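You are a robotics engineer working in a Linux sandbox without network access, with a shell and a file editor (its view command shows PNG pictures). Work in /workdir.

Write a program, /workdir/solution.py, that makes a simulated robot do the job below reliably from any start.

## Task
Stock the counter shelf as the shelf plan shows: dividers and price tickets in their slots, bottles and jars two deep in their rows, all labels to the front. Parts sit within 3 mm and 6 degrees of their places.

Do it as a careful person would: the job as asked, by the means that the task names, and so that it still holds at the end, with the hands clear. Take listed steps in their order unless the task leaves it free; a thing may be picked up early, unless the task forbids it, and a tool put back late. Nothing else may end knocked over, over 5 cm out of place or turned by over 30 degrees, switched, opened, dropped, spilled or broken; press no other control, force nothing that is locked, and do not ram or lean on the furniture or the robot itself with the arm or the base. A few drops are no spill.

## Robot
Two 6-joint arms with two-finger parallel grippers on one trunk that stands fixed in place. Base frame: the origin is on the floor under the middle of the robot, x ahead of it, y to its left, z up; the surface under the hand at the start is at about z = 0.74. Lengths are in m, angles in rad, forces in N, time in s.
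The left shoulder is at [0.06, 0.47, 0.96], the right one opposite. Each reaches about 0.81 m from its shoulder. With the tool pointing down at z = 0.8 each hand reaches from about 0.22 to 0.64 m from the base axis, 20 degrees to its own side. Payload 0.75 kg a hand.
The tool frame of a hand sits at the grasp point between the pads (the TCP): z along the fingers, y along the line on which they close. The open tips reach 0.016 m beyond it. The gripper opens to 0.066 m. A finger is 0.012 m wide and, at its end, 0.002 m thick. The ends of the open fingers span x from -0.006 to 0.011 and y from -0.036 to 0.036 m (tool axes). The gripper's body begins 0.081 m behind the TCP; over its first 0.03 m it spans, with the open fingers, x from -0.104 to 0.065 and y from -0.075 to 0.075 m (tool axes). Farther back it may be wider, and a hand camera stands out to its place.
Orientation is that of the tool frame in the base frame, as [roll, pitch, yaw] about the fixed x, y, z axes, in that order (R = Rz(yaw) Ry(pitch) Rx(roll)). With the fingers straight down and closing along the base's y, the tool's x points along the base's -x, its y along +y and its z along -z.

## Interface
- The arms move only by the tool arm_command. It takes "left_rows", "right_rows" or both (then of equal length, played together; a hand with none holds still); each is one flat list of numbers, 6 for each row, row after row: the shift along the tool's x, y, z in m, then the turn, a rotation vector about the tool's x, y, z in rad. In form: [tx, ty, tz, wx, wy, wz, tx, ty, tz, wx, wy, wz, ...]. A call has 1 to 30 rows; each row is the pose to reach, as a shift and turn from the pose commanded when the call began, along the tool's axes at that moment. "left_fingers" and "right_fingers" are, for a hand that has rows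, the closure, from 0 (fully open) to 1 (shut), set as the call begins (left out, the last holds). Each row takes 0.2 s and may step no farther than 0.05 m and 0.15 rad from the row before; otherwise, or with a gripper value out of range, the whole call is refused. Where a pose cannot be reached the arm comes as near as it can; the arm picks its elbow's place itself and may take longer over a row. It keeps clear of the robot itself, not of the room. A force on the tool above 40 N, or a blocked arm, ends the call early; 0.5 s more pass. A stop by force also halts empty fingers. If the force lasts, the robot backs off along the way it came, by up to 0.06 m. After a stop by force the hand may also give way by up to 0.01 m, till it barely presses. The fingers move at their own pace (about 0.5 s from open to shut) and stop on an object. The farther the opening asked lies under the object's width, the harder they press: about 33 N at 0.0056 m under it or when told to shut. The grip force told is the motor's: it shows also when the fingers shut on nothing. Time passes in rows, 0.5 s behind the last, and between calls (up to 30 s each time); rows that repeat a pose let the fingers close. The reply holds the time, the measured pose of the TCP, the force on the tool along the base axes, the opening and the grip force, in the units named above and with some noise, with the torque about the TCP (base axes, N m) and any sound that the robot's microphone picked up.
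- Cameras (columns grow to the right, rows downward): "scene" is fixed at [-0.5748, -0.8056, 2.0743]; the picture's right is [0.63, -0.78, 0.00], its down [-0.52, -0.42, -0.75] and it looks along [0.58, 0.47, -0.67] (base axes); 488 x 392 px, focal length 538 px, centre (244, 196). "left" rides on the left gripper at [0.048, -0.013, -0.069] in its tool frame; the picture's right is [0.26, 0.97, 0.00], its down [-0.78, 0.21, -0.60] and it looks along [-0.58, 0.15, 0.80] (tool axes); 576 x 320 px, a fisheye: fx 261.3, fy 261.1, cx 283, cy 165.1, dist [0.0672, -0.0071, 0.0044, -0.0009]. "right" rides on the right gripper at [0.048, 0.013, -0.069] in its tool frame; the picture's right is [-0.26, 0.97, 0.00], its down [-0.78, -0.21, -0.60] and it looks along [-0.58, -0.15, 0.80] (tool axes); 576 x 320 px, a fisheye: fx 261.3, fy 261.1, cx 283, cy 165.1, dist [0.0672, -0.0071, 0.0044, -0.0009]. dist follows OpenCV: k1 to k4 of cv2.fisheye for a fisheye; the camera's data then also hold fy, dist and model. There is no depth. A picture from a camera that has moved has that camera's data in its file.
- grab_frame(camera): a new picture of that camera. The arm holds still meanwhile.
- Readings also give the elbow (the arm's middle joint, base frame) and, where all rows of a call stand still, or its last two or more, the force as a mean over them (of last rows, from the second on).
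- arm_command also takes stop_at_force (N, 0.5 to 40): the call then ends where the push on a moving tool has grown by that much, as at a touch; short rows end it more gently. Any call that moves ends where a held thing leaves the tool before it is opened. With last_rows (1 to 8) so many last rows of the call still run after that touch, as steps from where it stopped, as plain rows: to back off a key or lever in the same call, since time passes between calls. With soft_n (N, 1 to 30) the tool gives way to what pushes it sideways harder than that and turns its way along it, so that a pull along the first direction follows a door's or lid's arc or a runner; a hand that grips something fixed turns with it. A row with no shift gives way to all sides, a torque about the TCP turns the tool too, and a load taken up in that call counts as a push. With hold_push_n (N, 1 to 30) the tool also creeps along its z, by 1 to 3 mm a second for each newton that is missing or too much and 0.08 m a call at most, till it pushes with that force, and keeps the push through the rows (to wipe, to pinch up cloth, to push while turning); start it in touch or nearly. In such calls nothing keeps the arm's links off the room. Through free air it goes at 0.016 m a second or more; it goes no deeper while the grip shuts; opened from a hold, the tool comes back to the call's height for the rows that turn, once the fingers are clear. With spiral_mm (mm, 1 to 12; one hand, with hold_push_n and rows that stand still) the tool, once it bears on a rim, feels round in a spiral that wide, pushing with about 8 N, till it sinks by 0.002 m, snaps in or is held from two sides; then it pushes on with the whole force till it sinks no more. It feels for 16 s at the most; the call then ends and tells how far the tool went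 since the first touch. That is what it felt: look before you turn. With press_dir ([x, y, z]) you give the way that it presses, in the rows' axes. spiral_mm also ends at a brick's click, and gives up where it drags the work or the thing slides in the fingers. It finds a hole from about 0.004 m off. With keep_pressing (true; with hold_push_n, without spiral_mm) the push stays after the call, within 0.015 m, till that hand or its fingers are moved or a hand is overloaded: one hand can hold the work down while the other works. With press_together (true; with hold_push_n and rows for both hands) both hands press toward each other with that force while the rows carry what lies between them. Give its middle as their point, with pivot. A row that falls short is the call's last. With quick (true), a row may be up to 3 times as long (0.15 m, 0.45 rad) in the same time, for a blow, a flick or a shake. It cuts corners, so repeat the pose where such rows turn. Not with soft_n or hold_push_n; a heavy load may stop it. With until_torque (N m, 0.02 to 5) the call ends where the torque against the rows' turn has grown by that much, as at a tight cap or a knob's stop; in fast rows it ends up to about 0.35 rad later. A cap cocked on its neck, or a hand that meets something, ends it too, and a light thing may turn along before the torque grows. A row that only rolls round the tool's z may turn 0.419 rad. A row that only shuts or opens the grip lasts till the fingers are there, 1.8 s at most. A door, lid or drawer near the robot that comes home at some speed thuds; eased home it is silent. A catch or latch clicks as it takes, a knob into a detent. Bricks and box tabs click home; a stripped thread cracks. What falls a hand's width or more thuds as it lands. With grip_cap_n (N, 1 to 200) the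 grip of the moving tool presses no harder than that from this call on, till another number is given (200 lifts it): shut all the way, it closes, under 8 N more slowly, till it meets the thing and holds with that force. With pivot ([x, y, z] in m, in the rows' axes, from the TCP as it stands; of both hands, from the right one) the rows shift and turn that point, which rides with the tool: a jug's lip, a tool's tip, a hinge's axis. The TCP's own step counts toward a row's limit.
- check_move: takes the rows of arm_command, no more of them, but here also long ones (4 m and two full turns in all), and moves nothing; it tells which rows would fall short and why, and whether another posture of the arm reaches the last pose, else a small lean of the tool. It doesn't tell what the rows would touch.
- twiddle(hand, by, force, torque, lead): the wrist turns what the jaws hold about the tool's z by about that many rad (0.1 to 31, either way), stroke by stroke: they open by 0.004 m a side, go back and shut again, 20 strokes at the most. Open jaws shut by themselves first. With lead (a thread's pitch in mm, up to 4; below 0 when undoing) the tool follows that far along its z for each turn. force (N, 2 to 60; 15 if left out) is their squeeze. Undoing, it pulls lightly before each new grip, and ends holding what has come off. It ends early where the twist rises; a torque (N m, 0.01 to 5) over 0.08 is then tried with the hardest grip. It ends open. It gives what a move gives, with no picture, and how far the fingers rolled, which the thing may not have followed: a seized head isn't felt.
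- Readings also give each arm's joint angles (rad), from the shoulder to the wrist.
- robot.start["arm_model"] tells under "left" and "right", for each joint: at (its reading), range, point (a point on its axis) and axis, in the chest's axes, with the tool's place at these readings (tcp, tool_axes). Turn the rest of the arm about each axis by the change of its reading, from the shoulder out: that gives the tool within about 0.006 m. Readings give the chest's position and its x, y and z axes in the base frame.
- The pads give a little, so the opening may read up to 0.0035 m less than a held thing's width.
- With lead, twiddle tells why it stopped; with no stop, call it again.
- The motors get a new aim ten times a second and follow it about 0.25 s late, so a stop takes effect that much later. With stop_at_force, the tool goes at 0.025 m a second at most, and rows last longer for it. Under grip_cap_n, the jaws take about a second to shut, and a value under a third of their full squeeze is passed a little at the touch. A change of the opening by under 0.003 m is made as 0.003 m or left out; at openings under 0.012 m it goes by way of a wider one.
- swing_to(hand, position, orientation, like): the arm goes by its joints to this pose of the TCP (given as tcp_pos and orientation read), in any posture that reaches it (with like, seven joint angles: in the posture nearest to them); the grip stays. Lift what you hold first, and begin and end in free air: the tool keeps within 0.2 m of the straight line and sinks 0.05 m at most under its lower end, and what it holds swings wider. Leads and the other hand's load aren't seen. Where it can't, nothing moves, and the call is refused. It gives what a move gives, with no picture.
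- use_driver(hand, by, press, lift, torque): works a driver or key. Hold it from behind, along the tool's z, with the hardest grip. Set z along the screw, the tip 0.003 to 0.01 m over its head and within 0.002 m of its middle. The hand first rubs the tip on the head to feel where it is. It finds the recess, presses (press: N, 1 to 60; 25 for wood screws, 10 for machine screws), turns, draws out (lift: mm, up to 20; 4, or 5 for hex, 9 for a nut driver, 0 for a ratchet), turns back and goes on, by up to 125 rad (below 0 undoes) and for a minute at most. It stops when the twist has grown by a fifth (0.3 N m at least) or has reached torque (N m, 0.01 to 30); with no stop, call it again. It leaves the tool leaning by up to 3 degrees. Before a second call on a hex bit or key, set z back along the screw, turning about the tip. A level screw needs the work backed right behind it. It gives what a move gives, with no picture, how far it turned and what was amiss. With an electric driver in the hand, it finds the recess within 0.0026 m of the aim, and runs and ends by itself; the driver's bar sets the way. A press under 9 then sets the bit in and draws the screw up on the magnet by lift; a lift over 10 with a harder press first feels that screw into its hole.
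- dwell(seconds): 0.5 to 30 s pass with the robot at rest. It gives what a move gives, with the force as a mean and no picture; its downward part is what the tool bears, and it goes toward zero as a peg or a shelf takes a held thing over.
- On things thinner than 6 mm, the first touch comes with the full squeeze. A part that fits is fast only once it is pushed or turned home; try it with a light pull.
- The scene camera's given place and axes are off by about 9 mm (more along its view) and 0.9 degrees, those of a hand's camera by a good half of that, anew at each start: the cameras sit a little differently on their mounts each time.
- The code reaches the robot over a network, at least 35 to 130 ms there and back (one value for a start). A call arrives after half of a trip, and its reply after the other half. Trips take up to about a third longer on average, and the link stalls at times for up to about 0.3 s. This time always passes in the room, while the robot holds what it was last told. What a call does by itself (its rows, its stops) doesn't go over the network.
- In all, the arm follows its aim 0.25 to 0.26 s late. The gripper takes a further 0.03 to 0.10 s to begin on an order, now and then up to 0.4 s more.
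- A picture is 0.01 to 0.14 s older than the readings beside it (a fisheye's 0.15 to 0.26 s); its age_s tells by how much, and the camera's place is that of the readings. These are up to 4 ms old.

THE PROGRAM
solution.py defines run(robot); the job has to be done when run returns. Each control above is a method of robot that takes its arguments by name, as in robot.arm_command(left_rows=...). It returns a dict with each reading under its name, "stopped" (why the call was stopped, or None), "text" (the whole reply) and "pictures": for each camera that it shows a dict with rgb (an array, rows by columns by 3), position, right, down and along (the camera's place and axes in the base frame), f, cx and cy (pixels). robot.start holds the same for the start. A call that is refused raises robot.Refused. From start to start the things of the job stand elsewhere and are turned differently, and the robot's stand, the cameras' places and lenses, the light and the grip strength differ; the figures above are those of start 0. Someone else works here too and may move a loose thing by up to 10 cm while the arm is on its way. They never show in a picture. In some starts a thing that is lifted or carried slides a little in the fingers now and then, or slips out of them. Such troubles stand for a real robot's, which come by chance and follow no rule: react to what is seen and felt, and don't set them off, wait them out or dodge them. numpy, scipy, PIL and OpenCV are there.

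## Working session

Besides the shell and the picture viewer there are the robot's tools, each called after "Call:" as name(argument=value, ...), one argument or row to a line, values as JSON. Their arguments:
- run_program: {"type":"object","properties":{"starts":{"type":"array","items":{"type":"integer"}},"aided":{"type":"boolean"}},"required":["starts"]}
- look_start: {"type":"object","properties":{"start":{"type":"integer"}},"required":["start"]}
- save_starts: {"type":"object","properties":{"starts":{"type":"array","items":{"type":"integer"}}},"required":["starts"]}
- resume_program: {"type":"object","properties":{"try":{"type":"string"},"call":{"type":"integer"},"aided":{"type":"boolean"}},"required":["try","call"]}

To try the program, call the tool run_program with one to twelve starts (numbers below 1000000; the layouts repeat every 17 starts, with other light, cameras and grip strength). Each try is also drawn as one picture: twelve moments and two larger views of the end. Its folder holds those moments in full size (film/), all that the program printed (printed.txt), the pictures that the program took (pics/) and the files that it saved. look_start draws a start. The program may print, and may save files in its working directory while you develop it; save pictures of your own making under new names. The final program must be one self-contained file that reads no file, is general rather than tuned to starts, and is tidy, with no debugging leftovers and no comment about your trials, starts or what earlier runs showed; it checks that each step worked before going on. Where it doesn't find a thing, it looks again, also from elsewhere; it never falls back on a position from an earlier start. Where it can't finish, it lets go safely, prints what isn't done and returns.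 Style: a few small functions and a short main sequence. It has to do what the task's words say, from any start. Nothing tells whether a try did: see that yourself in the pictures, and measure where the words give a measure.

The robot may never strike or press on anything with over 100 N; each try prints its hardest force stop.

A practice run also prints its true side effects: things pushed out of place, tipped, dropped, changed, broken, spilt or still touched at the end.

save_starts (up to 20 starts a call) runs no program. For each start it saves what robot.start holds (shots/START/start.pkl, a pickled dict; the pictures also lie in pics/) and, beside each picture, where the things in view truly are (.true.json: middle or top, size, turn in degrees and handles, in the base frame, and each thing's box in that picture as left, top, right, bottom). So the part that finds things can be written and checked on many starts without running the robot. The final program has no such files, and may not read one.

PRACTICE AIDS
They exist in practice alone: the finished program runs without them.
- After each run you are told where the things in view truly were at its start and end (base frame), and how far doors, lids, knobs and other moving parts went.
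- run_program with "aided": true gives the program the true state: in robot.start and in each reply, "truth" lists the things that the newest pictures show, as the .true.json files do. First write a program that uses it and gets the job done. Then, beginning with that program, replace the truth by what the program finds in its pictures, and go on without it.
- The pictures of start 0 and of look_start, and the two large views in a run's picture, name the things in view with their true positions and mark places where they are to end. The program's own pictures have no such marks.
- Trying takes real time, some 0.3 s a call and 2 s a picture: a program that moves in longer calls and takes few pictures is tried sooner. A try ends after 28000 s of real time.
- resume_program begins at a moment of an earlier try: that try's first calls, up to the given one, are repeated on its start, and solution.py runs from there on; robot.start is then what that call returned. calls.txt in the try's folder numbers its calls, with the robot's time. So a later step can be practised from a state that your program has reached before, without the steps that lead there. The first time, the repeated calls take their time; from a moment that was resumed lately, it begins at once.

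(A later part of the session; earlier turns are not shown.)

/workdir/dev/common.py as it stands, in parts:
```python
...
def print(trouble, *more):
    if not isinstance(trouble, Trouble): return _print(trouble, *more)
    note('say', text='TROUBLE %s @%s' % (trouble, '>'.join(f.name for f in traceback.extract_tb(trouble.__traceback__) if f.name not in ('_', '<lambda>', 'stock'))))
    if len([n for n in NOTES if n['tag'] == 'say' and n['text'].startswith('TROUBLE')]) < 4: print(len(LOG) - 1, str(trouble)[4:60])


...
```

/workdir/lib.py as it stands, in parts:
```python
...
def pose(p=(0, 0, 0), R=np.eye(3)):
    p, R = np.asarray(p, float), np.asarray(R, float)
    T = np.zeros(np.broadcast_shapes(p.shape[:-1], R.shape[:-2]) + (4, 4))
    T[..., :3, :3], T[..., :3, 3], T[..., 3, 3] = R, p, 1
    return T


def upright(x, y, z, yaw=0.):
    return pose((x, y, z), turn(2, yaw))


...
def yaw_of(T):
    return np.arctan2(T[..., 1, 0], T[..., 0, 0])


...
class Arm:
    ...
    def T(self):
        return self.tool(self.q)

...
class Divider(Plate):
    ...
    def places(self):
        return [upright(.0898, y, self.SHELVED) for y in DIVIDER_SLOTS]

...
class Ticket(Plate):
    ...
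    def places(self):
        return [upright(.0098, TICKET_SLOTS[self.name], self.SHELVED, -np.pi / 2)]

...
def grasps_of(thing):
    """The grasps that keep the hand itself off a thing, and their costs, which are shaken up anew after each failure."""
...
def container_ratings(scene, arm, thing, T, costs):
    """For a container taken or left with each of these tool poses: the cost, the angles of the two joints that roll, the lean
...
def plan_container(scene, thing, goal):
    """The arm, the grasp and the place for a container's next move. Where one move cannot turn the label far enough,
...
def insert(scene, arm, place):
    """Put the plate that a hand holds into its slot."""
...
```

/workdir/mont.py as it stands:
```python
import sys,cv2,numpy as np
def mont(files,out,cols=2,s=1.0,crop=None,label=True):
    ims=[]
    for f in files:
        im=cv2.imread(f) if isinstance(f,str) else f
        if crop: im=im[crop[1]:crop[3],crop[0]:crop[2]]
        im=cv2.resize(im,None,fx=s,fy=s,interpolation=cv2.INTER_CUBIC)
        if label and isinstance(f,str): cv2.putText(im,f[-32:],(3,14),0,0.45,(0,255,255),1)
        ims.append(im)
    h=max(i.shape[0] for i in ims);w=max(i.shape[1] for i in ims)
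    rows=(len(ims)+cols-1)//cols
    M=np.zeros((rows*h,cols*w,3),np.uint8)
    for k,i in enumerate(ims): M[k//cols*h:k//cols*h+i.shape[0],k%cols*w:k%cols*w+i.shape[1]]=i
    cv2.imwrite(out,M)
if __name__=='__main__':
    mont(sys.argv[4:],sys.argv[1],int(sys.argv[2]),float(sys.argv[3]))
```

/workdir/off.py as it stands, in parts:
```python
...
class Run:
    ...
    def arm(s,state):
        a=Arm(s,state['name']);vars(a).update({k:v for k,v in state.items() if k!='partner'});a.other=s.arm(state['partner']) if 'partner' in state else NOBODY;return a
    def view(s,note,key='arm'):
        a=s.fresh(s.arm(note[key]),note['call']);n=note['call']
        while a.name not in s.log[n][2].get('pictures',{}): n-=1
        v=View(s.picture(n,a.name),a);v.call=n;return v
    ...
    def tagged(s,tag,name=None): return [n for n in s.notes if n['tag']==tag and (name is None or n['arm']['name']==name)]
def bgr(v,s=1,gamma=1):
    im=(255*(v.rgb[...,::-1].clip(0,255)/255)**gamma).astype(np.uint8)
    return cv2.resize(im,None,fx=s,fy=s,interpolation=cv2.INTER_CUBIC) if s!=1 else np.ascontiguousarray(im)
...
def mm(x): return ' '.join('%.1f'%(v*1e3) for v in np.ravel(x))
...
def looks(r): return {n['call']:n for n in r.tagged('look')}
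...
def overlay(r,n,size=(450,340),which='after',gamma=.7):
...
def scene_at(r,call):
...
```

Call:
run_program(
  starts=[262,263,265,266,268,270,272,273],
  aided=true,
)

```text
start 262: the program ran to its end; ended at 2634 s after 1068 calls; force stops 0; side effects: none; picture: runs/036_start262/film.png
truly, at the start (base frame, m): shelf divider middle [0.401, 0.286, 0.778], turned 15.0 degrees; shelf divider middle [0.411, 0.249, 0.778], turned 15.0 degrees; shelf divider middle [0.421, 0.212, 0.778], turned 15.0 degrees; shelf divider middle [0.431, 0.175, 0.778], turned 15.0 degrees; herb price ticket middle [0.408, 0.058, 0.772], turned -84.0 degrees; cheese price ticket middle [0.416, -0.025, 0.772], turned -84.0 degrees; coriander price ticket middle [0.425, -0.107, 0.772], turned -84.0 degrees; tandoori price ticket middle [0.433, -0.19, 0.772], turned -84.0 degrees; coriander sauce bottle middle [0.664, 0.286, 0.842], turned -41.0 degrees; coriander sauce bottle middle [0.683, 0.213, 0.842], turned -86.0 degrees; coriander sauce bottle middle [0.738, 0.305, 0.842], turned -126.0 degrees; coriander sauce bottle middle [0.757, 0.231, 0.842], turned -56.0 degrees; herb dip jar middle [0.47, -0.337, 0.788], turned -154.0 degrees; tandoori dip jar middle [0.423, -0.406, 0.788], turned -109.0 degrees; cheese dip jar middle [0.541, -0.384, 0.788], turned -84.0 degrees; herb dip jar middle [0.494, -0.454, 0.788], turned -119.0 degrees
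truly, at the end (base frame, m): shelf divider middle [0.57, 0.045, 0.788], turned -180.0 degrees; shelf divider middle [0.57, -0.035, 0.788], turned 180.0 degrees; shelf divider middle [0.57, -0.115, 0.788], turned 180.0 degrees; shelf divider middle [0.57, -0.195, 0.788], turned -180.0 degrees; herb price ticket middle [0.49, -0.155, 0.794], turned -90.0 degrees; cheese price ticket middle [0.49, -0.235, 0.794], turned -90.0 degrees; coriander price ticket middle [0.49, 0.045, 0.794], turned -90.0 degrees; tandoori price ticket middle [0.49, -0.075, 0.794], turned -90.0 degrees; coriander sauce bottle middle [0.606, 0.006, 0.868], turned -91.0 degrees; coriander sauce bottle middle [0.606, 0.084, 0.868], turned -88.0 degrees; coriander sauce bottle middle [0.537, 0.004, 0.868], turned -90.0 degrees; coriander sauce bottle middle [0.536, 0.085, 0.868], turned -91.0 degrees; herb dip jar middle [0.605, -0.155, 0.814], turned -90.0 degrees; tandoori dip jar middle [0.605, -0.074, 0.814], turned -87.0 degrees; cheese dip jar middle [0.606, -0.235, 0.814], turned -91.0 degrees; herb dip jar middle [0.536, -0.156, 0.814], turned -89.0 degrees
405 left arm has stopped: stopped in row 9 (left hand): the 
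laid coriander bottle 454
456 test has laid it over
stood up 520
674 left arm has stopped: stopped in row 6 (left hand): the 
laid herb jar 855
stood up 915
D+ D+ D+ D+ T+ T+ T+ T+ B- B- B- B+ B- B- B- B- B+ B- B- B- B+ B- B+ J+ J+ J- J- J+ J+ J+ J+

start 263: the program ran to its end; ended at 2953 s after 1061 calls; force stops 0; side effects: none; picture: runs/036_start263/film.png
truly, at the start (base frame, m): shelf divider middle [0.404, 0.333, 0.778], turned 12.0 degrees; shelf divider middle [0.412, 0.296, 0.778], turned 12.0 degrees; shelf divider middle [0.421, 0.258, 0.778], turned 12.0 degrees; shelf divider middle [0.429, 0.221, 0.778], turned 12.0 degrees; herb price ticket middle [0.38, 0.082, 0.772], turned -91.0 degrees; cheese price ticket middle [0.379, -0.001, 0.772], turned -91.0 degrees; coriander price ticket middle [0.378, -0.084, 0.772], turned -91.0 degrees; tandoori price ticket middle [0.376, -0.167, 0.772], turned -91.0 degrees; coriander sauce bottle middle [0.6, 0.35, 0.842], turned -61.0 degrees; coriander sauce bottle middle [0.592, 0.275, 0.842], turned -106.0 degrees; coriander sauce bottle middle [0.676, 0.342, 0.842], turned -146.0 degrees; coriander sauce bottle middle [0.667, 0.267, 0.842], turned -76.0 degrees; herb dip jar middle [0.405, -0.31, 0.788], turned -139.0 degrees; tandoori dip jar middle [0.379, -0.389, 0.788], turned -94.0 degrees; cheese dip jar middle [0.486, -0.337, 0.788], turned -69.0 degrees; herb dip jar middle [0.459, -0.417, 0.788], turned -104.0 degrees
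truly, at the end (base frame, m): shelf divider middle [0.57, 0.095, 0.788], turned -180.0 degrees; shelf divider middle [0.57, 0.015, 0.788], turned 0.0 degrees; shelf divider middle [0.57, -0.065, 0.788], turned 180.0 degrees; shelf divider middle [0.57, -0.145, 0.788], turned 180.0 degrees; herb price ticket middle [0.49, -0.105, 0.794], turned -90.0 degrees; cheese price ticket middle [0.49, -0.185, 0.794], turned -90.0 degrees; coriander price ticket middle [0.49, 0.095, 0.794], turned -90.0 degrees; tandoori price ticket middle [0.49, -0.025, 0.794], turned -90.0 degrees; coriander sauce bottle middle [0.402, 0.218, 0.858], turned -83.0 degrees; coriander sauce bottle middle [0.606, 0.054, 0.868], turned -90.0 degrees; coriander sauce bottle middle [0.536, 0.055, 0.868], turned -89.0 degrees; coriander sauce bottle middle [0.606, 0.135, 0.868], turned -91.0 degrees; herb dip jar middle [0.605, -0.105, 0.814], turned -89.0 degrees; tandoori dip jar middle [0.606, -0.024, 0.814], turned -91.0 degrees; cheese dip jar middle [0.605, -0.184, 0.814], turned -91.0 degrees; herb dip jar middle [0.534, -0.105, 0.814], turned -90.0 degrees
laid coriander bottle 370
372 test has laid it over
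stood up 451
455 coriander bottle is not seen where it should be
laid tandoori jar 884
886 test has laid it over
Not done: 1 of the 4 bottles.
D+ D+ D+ D+ T+ T+ T+ T+ B+ B- B- B- B- B+ B+ J+ J+ J+ J+ J+ J- J+

start 265: the program ran to its end; ended at 3557 s after 1357 calls; force stops 0; side effects: none; picture: runs/036_start265/film.png
truly, at the start (base frame, m): shelf divider middle [0.477, 0.423, 0.778], turned -16.0 degrees; shelf divider middle [0.466, 0.387, 0.778], turned -16.0 degrees; shelf divider middle [0.455, 0.35, 0.778], turned -16.0 degrees; shelf divider middle [0.445, 0.314, 0.778], turned -16.0 degrees; herb price ticket middle [0.444, 0.184, 0.772], turned -87.0 degrees; cheese price ticket middle [0.449, 0.102, 0.772], turned -87.0 degrees; coriander price ticket middle [0.454, 0.019, 0.772], turned -87.0 degrees; tandoori price ticket middle [0.459, -0.064, 0.772], turned -87.0 degrees; coriander sauce bottle middle [0.748, 0.378, 0.842], turned -58.0 degrees; coriander sauce bottle middle [0.744, 0.302, 0.842], turned -103.0 degrees; coriander sauce bottle middle [0.824, 0.374, 0.842], turned -143.0 degrees; coriander sauce bottle middle [0.82, 0.298, 0.842], turned -73.0 degrees; herb dip jar middle [0.486, -0.253, 0.788], turned -127.0 degrees; tandoori dip jar middle [0.476, -0.337, 0.788], turned -82.0 degrees; cheese dip jar middle [0.57, -0.264, 0.788], turned -57.0 degrees; herb dip jar middle [0.56, -0.347, 0.788], turned -92.0 degrees
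truly, at the end (base frame, m): shelf divider middle [0.62, -0.095, 0.788], turned -180.0 degrees; shelf divider middle [0.62, -0.015, 0.788], turned 180.0 degrees; shelf divider middle [0.62, 0.065, 0.788], turned 0.0 degrees; shelf divider middle [0.62, 0.145, 0.788], turned 180.0 degrees; herb price ticket middle [0.54, -0.055, 0.794], turned -90.0 degrees; cheese price ticket middle [0.54, -0.135, 0.794], turned -90.0 degrees; coriander price ticket middle [0.54, 0.145, 0.794], turned -90.0 degrees; tandoori price ticket middle [0.54, 0.025, 0.794], turned -90.0 degrees; coriander sauce bottle middle [0.656, 0.185, 0.868], turned -91.0 degrees; coriander sauce bottle middle [0.654, 0.105, 0.868], turned -89.0 degrees; coriander sauce bottle middle [0.83, 0.368, 0.842], turned -85.0 degrees; coriander sauce bottle middle [0.585, 0.105, 0.868], turned -89.0 degrees; herb dip jar middle [0.654, -0.055, 0.814], turned -90.0 degrees; tandoori dip jar middle [0.654, 0.024, 0.814], turned -91.0 degrees; cheese dip jar middle [0.656, -0.135, 0.814], turned -88.0 degrees; herb dip jar middle [0.585, -0.055, 0.814], turned -90.0 degrees
418 left arm has stopped: stopped in row 16 (left hand): the
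laid coriander bottle 493
495 test has laid it over
stood up 564
607 coriander bottle is not seen where it should be
laid herb jar 987
Not done: 1 of the 4 bottles.
D+ D+ D+ D+ T+ T+ T+ T+ B+ B- B+ B- B- B+ B- B- B- B- B- B- B- B- B- B- B- B- B- B- B- J- J+ J- J+ J+ J+ J- J+ J+ B+ B- B- B- B- B- B- B- B- B- B- B- B- B- B-

start 266: the program ran to its end; ended at 3420 s after 1322 calls; force stops 0; side effects: promo coriander broken; picture: runs/036_start266/film.png
truly, at the start (base frame, m): shelf divider middle [0.54, 0.442, 0.778], turned -1.0 degrees; shelf divider middle [0.54, 0.404, 0.778], turned -1.0 degrees; shelf divider middle [0.539, 0.366, 0.778], turned -1.0 degrees; shelf divider middle [0.539, 0.328, 0.778], turned -1.0 degrees; herb price ticket middle [0.466, 0.182, 0.772], turned -92.0 degrees; cheese price ticket middle [0.463, 0.099, 0.772], turned -92.0 degrees; coriander price ticket middle [0.459, 0.016, 0.772], turned -92.0 degrees; tandoori price ticket middle [0.456, -0.066, 0.772], turned -92.0 degrees; coriander sauce bottle middle [0.711, 0.402, 0.842], turned -76.0 degrees; coriander sauce bottle middle [0.684, 0.331, 0.842], turned -121.0 degrees; coriander sauce bottle middle [0.782, 0.375, 0.842], turned -161.0 degrees; coriander sauce bottle middle [0.755, 0.304, 0.842], turned -91.0 degrees; herb dip jar middle [0.497, -0.272, 0.788], turned -136.0 degrees; tandoori dip jar middle [0.474, -0.353, 0.788], turned -91.0 degrees; cheese dip jar middle [0.578, -0.296, 0.788], turned -66.0 degrees; herb dip jar middle [0.555, -0.377, 0.788], turned -101.0 degrees
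truly, at the end (base frame, m): shelf divider middle [0.62, -0.095, 0.788], turned -180.0 degrees; shelf divider middle [0.62, -0.015, 0.788], turned 180.0 degrees; shelf divider middle [0.62, 0.065, 0.788], turned 0.0 degrees; shelf divider middle [0.62, 0.145, 0.788], turned 0.0 degrees; herb price ticket middle [0.54, -0.055, 0.794], turned -90.0 degrees; cheese price ticket middle [0.54, -0.135, 0.794], turned -90.0 degrees; coriander price ticket middle [0.54, 0.145, 0.794], turned -90.0 degrees; tandoori price ticket middle [0.54, 0.025, 0.794], turned -90.0 degrees; coriander sauce bottle middle [-7.9, 2.89, -59.902], turned -124.0 degrees; coriander sauce bottle middle [0.656, 0.104, 0.868], turned -90.0 degrees; coriander sauce bottle middle [0.584, 0.105, 0.868], turned -89.0 degrees; coriander sauce bottle middle [0.657, 0.184, 0.868], turned -92.0 degrees; herb dip jar middle [0.655, -0.054, 0.814], turned -91.0 degrees; tandoori dip jar middle [0.474, -0.353, 0.788], turned -91.0 degrees; cheese dip jar middle [0.655, -0.136, 0.814], turned -90.0 degrees; herb dip jar middle [0.585, -0.055, 0.814], turned -92.0 degrees
144 divider is not seen where it should be
laid coriander bottle 412
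414 test has laid it over
810 tandoori jar is not seen where it should be
Not done: 1 of the 4 bottles.
Not done: 2 of the 6 jars.
D+ D+ D- D+ D+ T+ T+ T+ T+ B+ B- B- B- B- B+ B- B+ J- J- J+ J- J- J+ J- J- J+ J- J- J+ J- J- J- J- J- J- J- J- J- J- J- J- J- J- J- J- J- J- J- J- J-

start 268: the program ran to its end; ended at 1868 s after 774 calls; force stops 0; side effects: none; picture: runs/036_start268/film.png
truly, at the start (base frame, m): shelf divider middle [0.366, 0.268, 0.778], turned 9.0 degrees; shelf divider middle [0.372, 0.231, 0.778], turned 9.0 degrees; shelf divider middle [0.378, 0.193, 0.778], turned 9.0 degrees; shelf divider middle [0.384, 0.156, 0.778], turned 9.0 degrees; herb price ticket middle [0.309, 0.054, 0.772], turned -92.0 degrees; cheese price ticket middle [0.307, -0.029, 0.772], turned -92.0 degrees; coriander price ticket middle [0.305, -0.112, 0.772], turned -92.0 degrees; tandoori price ticket middle [0.302, -0.195, 0.772], turned -92.0 degrees; coriander sauce bottle middle [0.611, 0.285, 0.842], turned -71.0 degrees; coriander sauce bottle middle [0.59, 0.212, 0.842], turned -116.0 degrees; coriander sauce bottle middle [0.684, 0.264, 0.842], turned -156.0 degrees; coriander sauce bottle middle [0.662, 0.191, 0.842], turned -86.0 degrees; herb dip jar middle [0.466, -0.373, 0.788], turned -141.0 degrees; tandoori dip jar middle [0.436, -0.451, 0.788], turned -96.0 degrees; cheese dip jar middle [0.546, -0.403, 0.788], turned -71.0 degrees; herb dip jar middle [0.516, -0.482, 0.788], turned -106.0 degrees
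truly, at the end (base frame, m): shelf divider middle [0.52, 0.045, 0.788], turned 180.0 degrees; shelf divider middle [0.52, -0.035, 0.788], turned 0.0 degrees; shelf divider middle [0.52, -0.115, 0.788], turned -180.0 degrees; shelf divider middle [0.52, -0.195, 0.788], turned 180.0 degrees; herb price ticket middle [0.44, -0.155, 0.794], turned -90.0 degrees; cheese price ticket middle [0.44, -0.235, 0.794], turned -90.0 degrees; coriander price ticket middle [0.44, 0.045, 0.794], turned -90.0 degrees; tandoori price ticket middle [0.44, -0.075, 0.794], turned -90.0 degrees; coriander sauce bottle middle [0.555, 0.084, 0.868], turned -90.0 degrees; coriander sauce bottle middle [0.555, 0.004, 0.868], turned -90.0 degrees; coriander sauce bottle middle [0.486, 0.086, 0.868], turned -89.0 degrees; coriander sauce bottle middle [0.486, 0.003, 0.868], turned -91.0 degrees; herb dip jar middle [0.555, -0.155, 0.814], turned -91.0 degrees; tandoori dip jar middle [0.557, -0.075, 0.814], turned -91.0 degrees; cheese dip jar middle [0.556, -0.235, 0.814], turned -89.0 degrees; herb dip jar middle [0.484, -0.155, 0.814], turned -91.0 degrees
laid coriander bottle 372
374 test has laid it over
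stood up 441
laid cheese jar 670
672 test has laid it over
D+ D+ D+ D+ T+ T+ T+ T+ B+ B- B+ B- B+ B- B+ J+ J+ J+ J- J+ J+ J+

start 270: the program ran to its end; ended at 2070 s after 802 calls; force stops 0; side effects: promo coriander on the floor; picture: runs/036_start270/film.png
truly, at the start (base frame, m): shelf divider middle [0.343, 0.463, 0.778], turned 2.0 degrees; shelf divider middle [0.344, 0.425, 0.778], turned 2.0 degrees; shelf divider middle [0.346, 0.387, 0.778], turned 2.0 degrees; shelf divider middle [0.347, 0.349, 0.778], turned 2.0 degrees; herb price ticket middle [0.319, 0.151, 0.772], turned -76.0 degrees; cheese price ticket middle [0.34, 0.071, 0.772], turned -76.0 degrees; coriander price ticket middle [0.361, -0.01, 0.772], turned -76.0 degrees; tandoori price ticket middle [0.381, -0.09, 0.772], turned -76.0 degrees; coriander sauce bottle middle [0.504, 0.432, 0.842], turned -53.0 degrees; coriander sauce bottle middle [0.506, 0.356, 0.842], turned -98.0 degrees; coriander sauce bottle middle [0.58, 0.434, 0.842], turned -138.0 degrees; coriander sauce bottle middle [0.582, 0.358, 0.842], turned -68.0 degrees; herb dip jar middle [0.415, -0.23, 0.788], turned -122.0 degrees; tandoori dip jar middle [0.412, -0.314, 0.788], turned -77.0 degrees; cheese dip jar middle [0.5, -0.233, 0.788], turned -52.0 degrees; herb dip jar middle [0.497, -0.317, 0.788], turned -87.0 degrees
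truly, at the end (base frame, m): shelf divider middle [0.52, 0.195, 0.788], turned 0.0 degrees; shelf divider middle [0.52, 0.115, 0.788], turned -180.0 degrees; shelf divider middle [0.52, 0.035, 0.788], turned 0.0 degrees; shelf divider middle [0.52, -0.045, 0.788], turned 180.0 degrees; herb price ticket middle [0.44, -0.005, 0.794], turned -90.0 degrees; cheese price ticket middle [0.44, -0.085, 0.794], turned -90.0 degrees; coriander price ticket middle [0.44, 0.195, 0.794], turned -90.0 degrees; tandoori price ticket middle [0.44, 0.075, 0.794], turned -90.0 degrees; coriander sauce bottle middle [0.556, 0.156, 0.868], turned -90.0 degrees; coriander sauce bottle middle [0.555, 0.235, 0.868], turned -89.0 degrees; coriander sauce bottle middle [0.485, 0.155, 0.868], turned -90.0 degrees; herb dip jar middle [0.555, -0.005, 0.814], turned -89.0 degrees; tandoori dip jar middle [0.555, 0.075, 0.814], turned -89.0 degrees; cheese dip jar middle [0.556, -0.085, 0.814], turned -90.0 degrees; herb dip jar middle [0.485, -0.005, 0.814], turned -91.0 degrees; tandoori dip jar middle [0.485, 0.076, 0.814], turned -91.0 degrees
laid coriander bottle 359
361 test has laid it over
laid herb jar 541
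543 test has laid it over
Not done: 1 of the 4 bottles.
D+ D+ D+ D+ T+ T+ T+ T+ B+ B- B+ B+ J+ J- J+ J+ J+ J+ J+

start 272: the program ran to its end; ended at 2132 s after 866 calls; force stops 0; side effects: none; picture: runs/036_start272/film.png
truly, at the start (base frame, m): shelf divider middle [0.411, 0.341, 0.778], turned 13.0 degrees; shelf divider middle [0.42, 0.304, 0.778], turned 13.0 degrees; shelf divider middle [0.429, 0.267, 0.778], turned 13.0 degrees; shelf divider middle [0.437, 0.23, 0.778], turned 13.0 degrees; herb price ticket middle [0.378, 0.078, 0.772], turned -98.0 degrees; cheese price ticket middle [0.366, -0.004, 0.772], turned -98.0 degrees; coriander price ticket middle [0.354, -0.087, 0.772], turned -98.0 degrees; tandoori price ticket middle [0.343, -0.169, 0.772], turned -98.0 degrees; coriander sauce bottle middle [0.619, 0.32, 0.842], turned -69.0 degrees; coriander sauce bottle middle [0.6, 0.247, 0.842], turned -114.0 degrees; coriander sauce bottle middle [0.692, 0.301, 0.842], turned -154.0 degrees; coriander sauce bottle middle [0.673, 0.228, 0.842], turned -84.0 degrees; herb dip jar middle [0.382, -0.296, 0.788], turned -136.0 degrees; tandoori dip jar middle [0.359, -0.377, 0.788], turned -91.0 degrees; cheese dip jar middle [0.464, -0.319, 0.788], turned -66.0 degrees; herb dip jar middle [0.441, -0.4, 0.788], turned -101.0 degrees
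truly, at the end (base frame, m): shelf divider middle [0.52, 0.095, 0.788], turned 0.0 degrees; shelf divider middle [0.52, 0.015, 0.788], turned 0.0 degrees; shelf divider middle [0.52, -0.065, 0.788], turned -180.0 degrees; shelf divider middle [0.52, -0.145, 0.788], turned 180.0 degrees; herb price ticket middle [0.44, -0.105, 0.794], turned -90.0 degrees; cheese price ticket middle [0.44, -0.185, 0.794], turned -90.0 degrees; coriander price ticket middle [0.44, 0.095, 0.794], turned -90.0 degrees; tandoori price ticket middle [0.44, -0.025, 0.794], turned -90.0 degrees; coriander sauce bottle middle [0.553, 0.135, 0.868], turned -90.0 degrees; coriander sauce bottle middle [0.556, 0.056, 0.868], turned -90.0 degrees; coriander sauce bottle middle [0.486, 0.135, 0.868], turned -88.0 degrees; coriander sauce bottle middle [0.484, 0.056, 0.868], turned -90.0 degrees; herb dip jar middle [0.556, -0.105, 0.814], turned -90.0 degrees; tandoori dip jar middle [0.556, -0.025, 0.814], turned -91.0 degrees; cheese dip jar middle [0.557, -0.185, 0.814], turned -90.0 degrees; herb dip jar middle [0.486, -0.106, 0.814], turned -90.0 degrees
laid coriander bottle 399
401 test has laid it over
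stood up 471
laid cheese jar 722
724 test has laid it over
D+ D+ D+ D+ T+ T+ T+ T+ B+ B- B- B+ B- B+ B- B+ J+ J+ J+ J+ J- J+ J+ J+

start 273: the program ran to its end; ended at 1884 s after 763 calls; force stops 0; side effects: none; picture: runs/036_start273/film.png
truly, at the start (base frame, m): shelf divider middle [0.355, 0.382, 0.778], turned 5.0 degrees; shelf divider middle [0.358, 0.345, 0.778], turned 5.0 degrees; shelf divider middle [0.361, 0.307, 0.778], turned 5.0 degrees; shelf divider middle [0.364, 0.269, 0.778], turned 5.0 degrees; herb price ticket middle [0.297, 0.141, 0.772], turned -91.0 degrees; cheese price ticket middle [0.295, 0.058, 0.772], turned -91.0 degrees; coriander price ticket middle [0.293, -0.025, 0.772], turned -91.0 degrees; tandoori price ticket middle [0.291, -0.108, 0.772], turned -91.0 degrees; coriander sauce bottle middle [0.583, 0.395, 0.842], turned -51.0 degrees; coriander sauce bottle middle [0.589, 0.32, 0.842], turned -96.0 degrees; coriander sauce bottle middle [0.659, 0.401, 0.842], turned -136.0 degrees; coriander sauce bottle middle [0.664, 0.325, 0.842], turned -66.0 degrees; herb dip jar middle [0.361, -0.272, 0.788], turned -126.0 degrees; tandoori dip jar middle [0.352, -0.355, 0.788], turned -81.0 degrees; cheese dip jar middle [0.445, -0.28, 0.788], turned -56.0 degrees; herb dip jar middle [0.436, -0.364, 0.788], turned -91.0 degrees
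truly, at the end (base frame, m): shelf divider middle [0.52, 0.145, 0.788], turned -180.0 degrees; shelf divider middle [0.52, 0.065, 0.788], turned -180.0 degrees; shelf divider middle [0.52, -0.015, 0.788], turned 0.0 degrees; shelf divider middle [0.52, -0.094, 0.788], turned -180.0 degrees; herb price ticket middle [0.44, -0.054, 0.794], turned -90.0 degrees; cheese price ticket middle [0.44, -0.134, 0.794], turned -90.0 degrees; coriander price ticket middle [0.44, 0.145, 0.794], turned -90.0 degrees; tandoori price ticket middle [0.44, 0.025, 0.794], turned -90.0 degrees; coriander sauce bottle middle [0.554, 0.104, 0.868], turned -89.0 degrees; coriander sauce bottle middle [0.555, 0.184, 0.868], turned -91.0 degrees; coriander sauce bottle middle [0.485, 0.105, 0.868], turned -88.0 degrees; coriander sauce bottle middle [0.484, 0.185, 0.868], turned -90.0 degrees; herb dip jar middle [0.553, -0.055, 0.814], turned -90.0 degrees; tandoori dip jar middle [0.556, 0.025, 0.814], turned -90.0 degrees; cheese dip jar middle [0.556, -0.136, 0.814], turned -92.0 degrees; herb dip jar middle [0.485, -0.055, 0.814], turned -89.0 degrees
laid coriander bottle 350
352 test has laid it over
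stood up 422
laid tandoori jar 640
642 test has laid it over
700 tandoori jar is not seen where it should be
stood up 716
D+ D+ D+ D+ T+ T+ T+ T+ B+ B- B+ B+ B+ J+ J+ J+ J+ J+ J- J+
```

```bash
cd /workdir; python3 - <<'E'
from off import *
for s,a,b in (263,360,480),(265,400,760),(266,640,1000):
    r=Run('036_start%d'%s); print('=====',s); last=None; k=0
    for n in r.notes:
        if a<=n['call']<=b:
            t=None
            if n['tag']=='say' and not n['text'].startswith('slide'): t=n['text'][:125]
            if n['tag']=='move': t='move %s %s yaw %.0f'%(n['name'][:4],mm(n['T'][:3,3]),np.degrees(yaw_of(n['T'])))
            if n['tag']=='sort' and n['found'] and len(n['views'])>=3: t='found %s %s'%(n['kind'],[mm(T[:3,3]) for _,T in n['found']])
            if t and k<32: print(n['call'],t); k+=1
E
```

```text
===== 263
361 pick l tilt 50 heading 10 cam over
370 TOPPLE coriander bottle -66.8 361.7 785.0 -19.6 -98.1 -0.0
372 TROUBLE the test has laid it over @move_container
382 found Bottle ['195.9 366.9 940.1', '187.5 291.3 940.0']
384 found Bottle ['187.5 291.3 940.0', '195.9 367.0 940.0']
386 found Bottle ['196.0 367.1 940.0', '187.5 291.4 940.1']
420 found FallenBottle ['-78.8 142.8 778.2']
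420 stand_up coriander bottle -78.8 142.8 778.2 axis -9.0 -99.5 3.9
420 pick l tilt 28 heading 85 cam over
451 stood -65.2 237.3 946.9
451 move cori -65.2 237.3 946.9 yaw -84
455 TROUBLE the coriander bottle is not seen where it should be @move_container>look_closely>refine>best_pose
463 found Bottle ['196.1 366.9 940.1', '187.5 291.3 940.1']
465 found Bottle ['196.0 366.8 940.1', '187.5 291.3 940.1']
467 found Bottle ['187.5 291.3 940.2', '196.1 366.9 940.1']
===== 265
404 move cori 218.2 352.4 941.4 yaw -0
409 pick l tilt 70 heading -27 cam over
418 TROUBLE the left arm has stopped: stopped in row 16 (left hand): the held thing left the tool; the commanded pose is now the 
431 found Bottle ['294.9 348.6 941.2', '85.4 243.4 937.9', '290.5 272.5 941.2']
431 move cori 85.4 243.4 937.9 yaw 0
433 pick l tilt 80 heading -62 cam under
453 move cori 290.5 272.5 941.2 yaw 0
457 pick l tilt 80 heading -22 cam under
480 move cori 216.0 350.4 942.1 yaw -112
480 pick l tilt 80 heading -2 cam under
493 TOPPLE coriander bottle 122.4 416.6 785.0 -96.6 25.7 0.0
495 TROUBLE the test has laid it over @move_container
503 found Bottle ['294.5 348.0 941.6']
505 found Bottle ['294.4 348.0 941.6']
508 found Bottle ['294.4 348.1 941.7']
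543 found FallenBottle ['-88.8 484.5 764.7']
543 stand_up coriander bottle -88.8 484.5 764.7 axis -94.5 32.5 -1.6
543 pick l tilt 21 heading -19 cam over
564 stood 4.1 452.5 938.8
564 move cori 4.1 452.5 938.8 yaw -141
568 pick l tilt 50 heading -79 cam under
592 move cori 294.4 348.1 941.7 yaw -0
596 pick l tilt 80 heading -18 cam under
607 TROUBLE the coriander bottle is not seen where it should be @move_container>set_down>inspect>refine>best_pose
608 move cori 294.6 348.9 1017.7 yaw -155
611 TROUBLE the coriander bottle is not seen where it should be @move_container>set_down>inspect>refine>best_pose
612 move cori 294.7 348.4 1028.5 yaw -155
615 TROUBLE the coriander bottle is not seen where it should be @move_container>set_down>inspect>refine>best_pose
616 move cori 294.7 348.8 1022.8 yaw -155
619 TROUBLE the coriander bottle is not seen where it should be @move_container>set_down>inspect>refine>best_pose
645 found Bottle ['296.7 344.8 941.7']
645 move cori 296.7 344.8 941.7 yaw -0
===== 266
680 move cori 127.5 158.4 966.3 yaw -92
680 pick l tilt 80 heading -17 cam under
703 move cori 250.6 352.0 938.6 yaw 0
708 pick l tilt 70 heading 9 cam over
731 move cori 56.6 160.9 966.2 yaw -125
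731 pick l tilt 50 heading -60 cam under
803 move tand -55.7 -378.3 833.7 yaw 0
806 pick r tilt 70 heading 50 cam under
810 TROUBLE the tandoori jar is not seen where it should be @move_container>pick>take>refine>best_pose
817 found Jar ['-55.4 -378.5 833.5', '-32.2 -297.7 833.2', '26.6 -402.2 833.3', '50.0 -321.2 833.1', '132.3 -344.8 832.7', '108.7 -425.8 832.9']
817 move tand -55.4 -378.5 833.5 yaw -0
819 pick r tilt 70 heading 50 cam under
823 TROUBLE the tandoori jar is not seen where it should be @move_container>pick>take>refine>best_pose
830 found Jar ['-55.5 -378.3 833.9', '49.6 -321.3 833.7', '26.3 -402.1 833.9', '-32.3 -297.7 833.7', '132.0 -345.0 833.3', '108.7 -425.8 833.1']
830 move herb -32.3 -297.7 833.7 yaw 0
832 pick r tilt 50 heading -20 cam over
855 move tand -55.5 -378.3 833.9 yaw -0
859 TROUBLE no hand can bring the tandoori jar to its place @move_container>plan_container
866 found Jar ['49.8 -321.4 833.9', '108.4 -425.7 833.8', '-55.3 -378.5 833.9', '26.5 -402.1 834.1', '131.9 -345.0 833.5']
866 move tand -55.3 -378.5 833.9 yaw -0
868 TROUBLE no hand can bring the tandoori jar to its place @move_container>plan_container
875 found Jar ['-55.6 -378.2 834.1', '26.5 -402.0 833.6', '49.6 -321.0 834.0', '108.6 -425.6 833.2', '132.2 -344.6 833.2']
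875 move herb 26.5 -402.0 833.6 yaw 0
877 pick r tilt 50 heading -6 cam over
903 move tand -55.6 -378.2 834.1 yaw -0
906 TROUBLE no hand can bring the tandoori jar to its place @move_container>plan_container
913 found Jar ['49.7 -321.1 833.5', '108.4 -425.6 833.3', '-55.6 -378.3 833.6', '131.8 -344.7 833.2']
913 move tand -55.6 -378.3 833.6 yaw -0
915 TROUBLE no hand can bring the tandoori jar to its place @move_container>plan_container
922 found Jar ['-55.6 -378.4 833.9', '108.2 -425.5 833.8', '49.6 -321.2 833.9', '131.9 -344.8 833.3']
922 move chee 49.6 -321.2 833.9 yaw 0
924 pick r tilt 50 heading 64 cam over
```

```bash
cd /workdir && python3 - <<'E'
from off import *
r=Run('036_start266')
print([(k[0],n and n[:3],mm(T[:3,3]),round(np.degrees(yaw_of(T)))) for k,n,T in looks(r)[max(c for c in looks(r) if c<=859)]['things'] if k in('Jar','Bottle')])
print([(n['call'],n['name'][:3],round(np.degrees(n['angle'])),round(n['score'],2)) for n in r.tagged('label') if 800<n['call']<930])
R=[n for n in r.tagged('refine') if n['call'] in range(803,824) or n['call'] in (857,858,859)]
print([(n['call'],n['why'],round(n['share'],2),mm((n['after']-n['before'])[:3,3])) for n in R])
ims=[]
for n in R[:6]: ims+=overlay(r,n,(400,300))
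L=looks(r); ims+=[cv2.resize(bgr(r.view(L[810]),1,.75),(400,300))]
r=Run('036_start265')
R=[n for n in r.tagged('refine') if n['call'] in range(596,612)]
print([(n['call'],n['why'],round(n['share'],2),mm((n['after']-n['before'])[:3,3])) for n in R])
for n in R[:3]: ims+=overlay(r,n,(400,300))
mont(ims,'tmp/a.png',4)
E
```

```text
[('B', 'cor', '126.2 79.5 966.0', -90), ('B', 'cor', '-86.6 513.5 968.4', -45), ('B', 'cor', '126.3 160.2 966.2', -90), ('B', 'cor', '54.5 80.6 966.4', -90), ('J', 'tan', '-55.5 -378.3 833.9', 0), ('J', 'che', '49.6 -321.3 833.7', 0), ('J', 'her', '26.3 -402.1 833.9', 0), ('J', 'her', '124.7 -80.6 858.3', -90), ('J', 'tan', '132.0 -345.0 833.3', 0), ('J', 'che', '108.7 -425.8 833.1', 0)]
[(806, 'tan', -90, np.float64(0.91)), (819, 'tan', -90, np.float64(0.91)), (832, 'her', -135, np.float64(0.93)), (845, 'her', -1, np.float64(0.94)), (855, 'her', -1, np.float64(0.72)), (859, 'tan', -90, np.float64(0.91)), (868, 'tan', -90, np.float64(0.92)), (877, 'her', -101, np.float64(0.9)), (891, 'her', 2, np.float64(0.89)), (903, 'her', -1, np.float64(0.71)), (906, 'tan', -91, np.float64(0.89)), (915, 'tan', -90, np.float64(0.9)), (924, 'che', -66, np.float64(0.9))]
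[(806, 'look_closely', np.float64(0.72), '1.0 -1.0 0.0'), (810, 'take', np.float64(0.41), '0.0 0.0 0.0'), (819, 'look_closely', np.float64(0.71), '1.0 -0.8 0.1'), (823, 'take', np.float64(0.45), '0.0 0.0 0.0'), (859, 'look_closely', np.float64(0.73), '0.8 -1.0 -0.1')]
[(596, 'look_closely', np.float64(0.93), '-0.8 0.5 0.6'), (599, 'take', np.float64(0.96), '-1.7 0.9 -0.5'), (607, 'inspect', np.float64(0.4), '0.0 0.0 0.0'), (611, 'inspect', np.float64(0.4), '0.0 0.0 0.0')]
```

View /workdir/tmp/a.png

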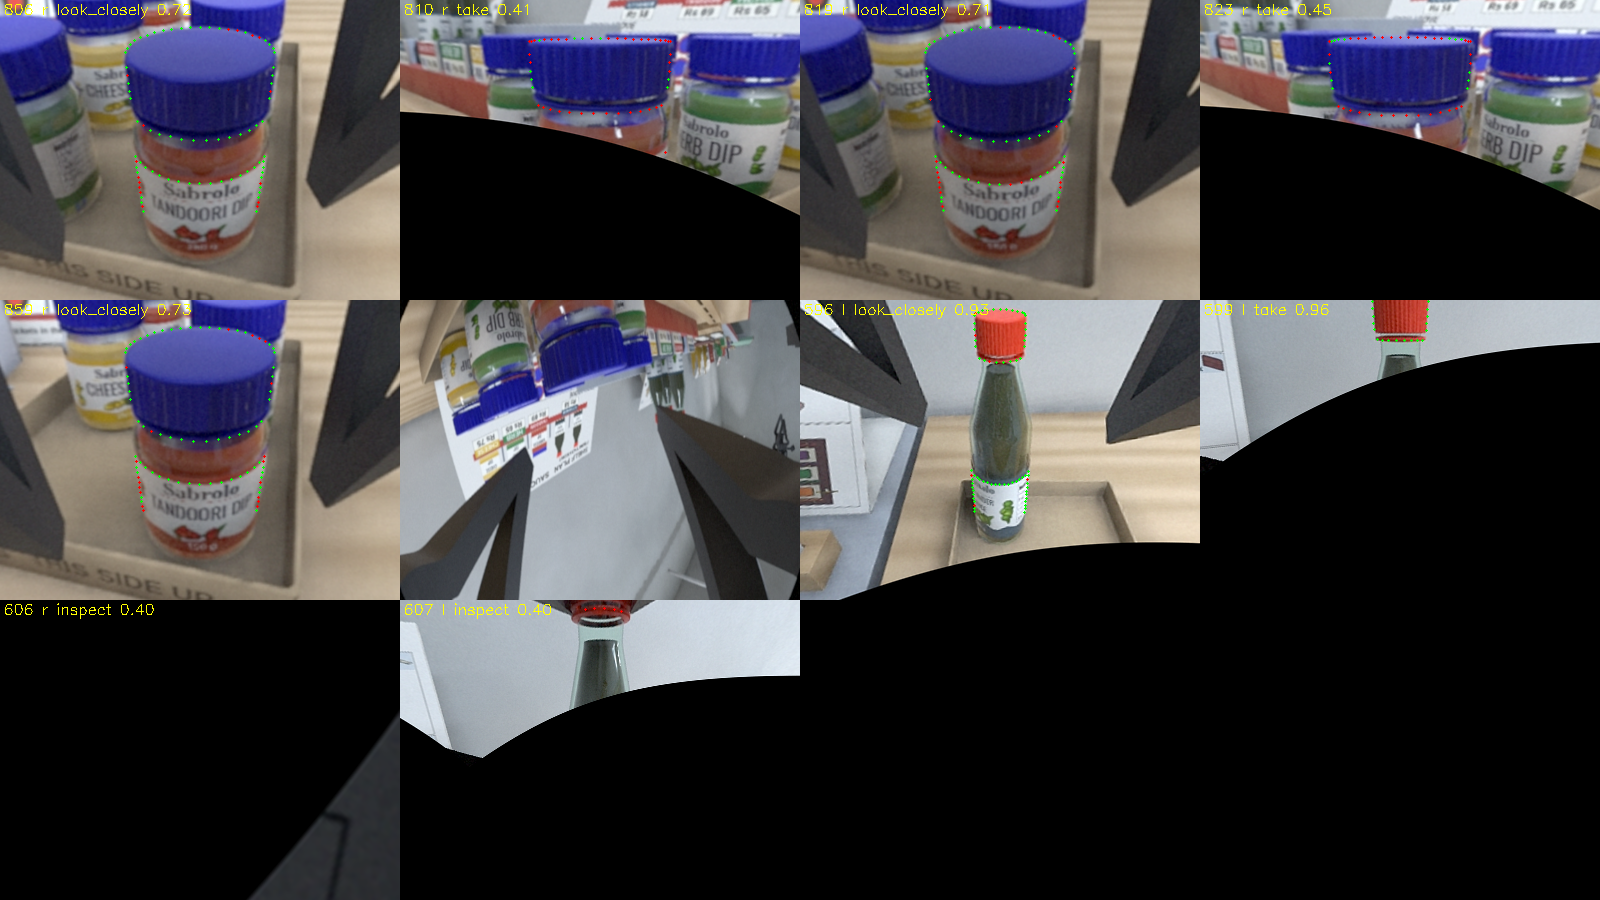

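```bash
cd /workdir
cat > tmp/g3.py <<'E'
import sys; sys.path.insert(0,'.')
from off import *
r=Run('036_start265')
print([(n['call'],n['text'][:60]) for n in r.tagged('say') if 645<=n['call']<=900 and not n['text'].startswith('sl')][:14])
r=Run('036_start266')
for call in 806,859:
  for phantom in 1,0:
    sc=scene_at(r,call)
    if not phantom: sc.things=[t for t in sc.things if t.T[1,3]<.5]
    t=[t for t in sc.things if isinstance(t,Jar) and t.T[0,3]<-.05][0]; t.T=upright(*t.T[:3,3],-np.pi/2); goal=t.places()[0]
    if call==859: sc.vacated[Jar]=[np.array([-.0323,-.2977,.8337])]
    g,c=grasps_of(t)
    for a in sc.arms:
        R=container_ratings(sc,a,t,pose(goal[:3,3])@g,c[:,None]); ok=np.isfinite(R[0])
        print(call,phantom,a.name,'goal grasps',ok.sum(),'leavable',(ok&np.isfinite(R[4])).sum(),'tilts',sorted(set(np.round(np.degrees(np.arccos(-g[...,2,2][ok]))).astype(int).tolist())),end=' | ')
    try: arm,grasp,target=plan_container(sc,t,goal); print(arm.name,mm(target[:3,3]),round(np.degrees(yaw_of(target))))
    except Trouble as e: print(e)
E
export OMP_NUM_THREADS=1 OPENBLAS_NUM_THREADS=1; python3 tmp/g3.py
```

```text
[(647, 'pick l tilt 70 heading -0 cam over'), (672, 'pick l tilt 70 heading 0 cam over'), (693, 'pick l tilt 70 heading 0 cam over'), (715, 'pick l tilt 70 heading 0 cam over'), (735, 'pick l tilt 70 heading -0 cam over'), (761, 'pick l tilt 70 heading 6 cam over'), (789, 'pick l tilt 70 heading 4 cam over'), (799, 'TROUBLE the left arm has stopped: stopped in row 13 (left ha'), (814, 'pick l tilt 80 heading 1 cam under'), (835, 'pick l tilt 80 heading -0 cam under'), (860, 'pick l tilt 80 heading -15 cam under'), (875, 'TROUBLE the coriander bottle is not seen where it should be ')]
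806 1 left goal grasps 0 leavable 0 tilts [] | 806 1 right goal grasps 2 leavable 2 tilts [70, 80] | right 125.0 0.0 858.0 -90
806 0 left goal grasps 0 leavable 0 tilts [] | 806 0 right goal grasps 2 leavable 2 tilts [70, 80] | right 125.0 0.0 858.0 -90
859 1 left goal grasps 0 leavable 0 tilts [] | 859 1 right goal grasps 0 leavable 0 tilts [] | no hand can bring the tandoori jar to its place
859 0 left goal grasps 0 leavable 0 tilts [] | 859 0 right goal grasps 0 leavable 0 tilts [] | no hand can bring the tandoori jar to its place
```

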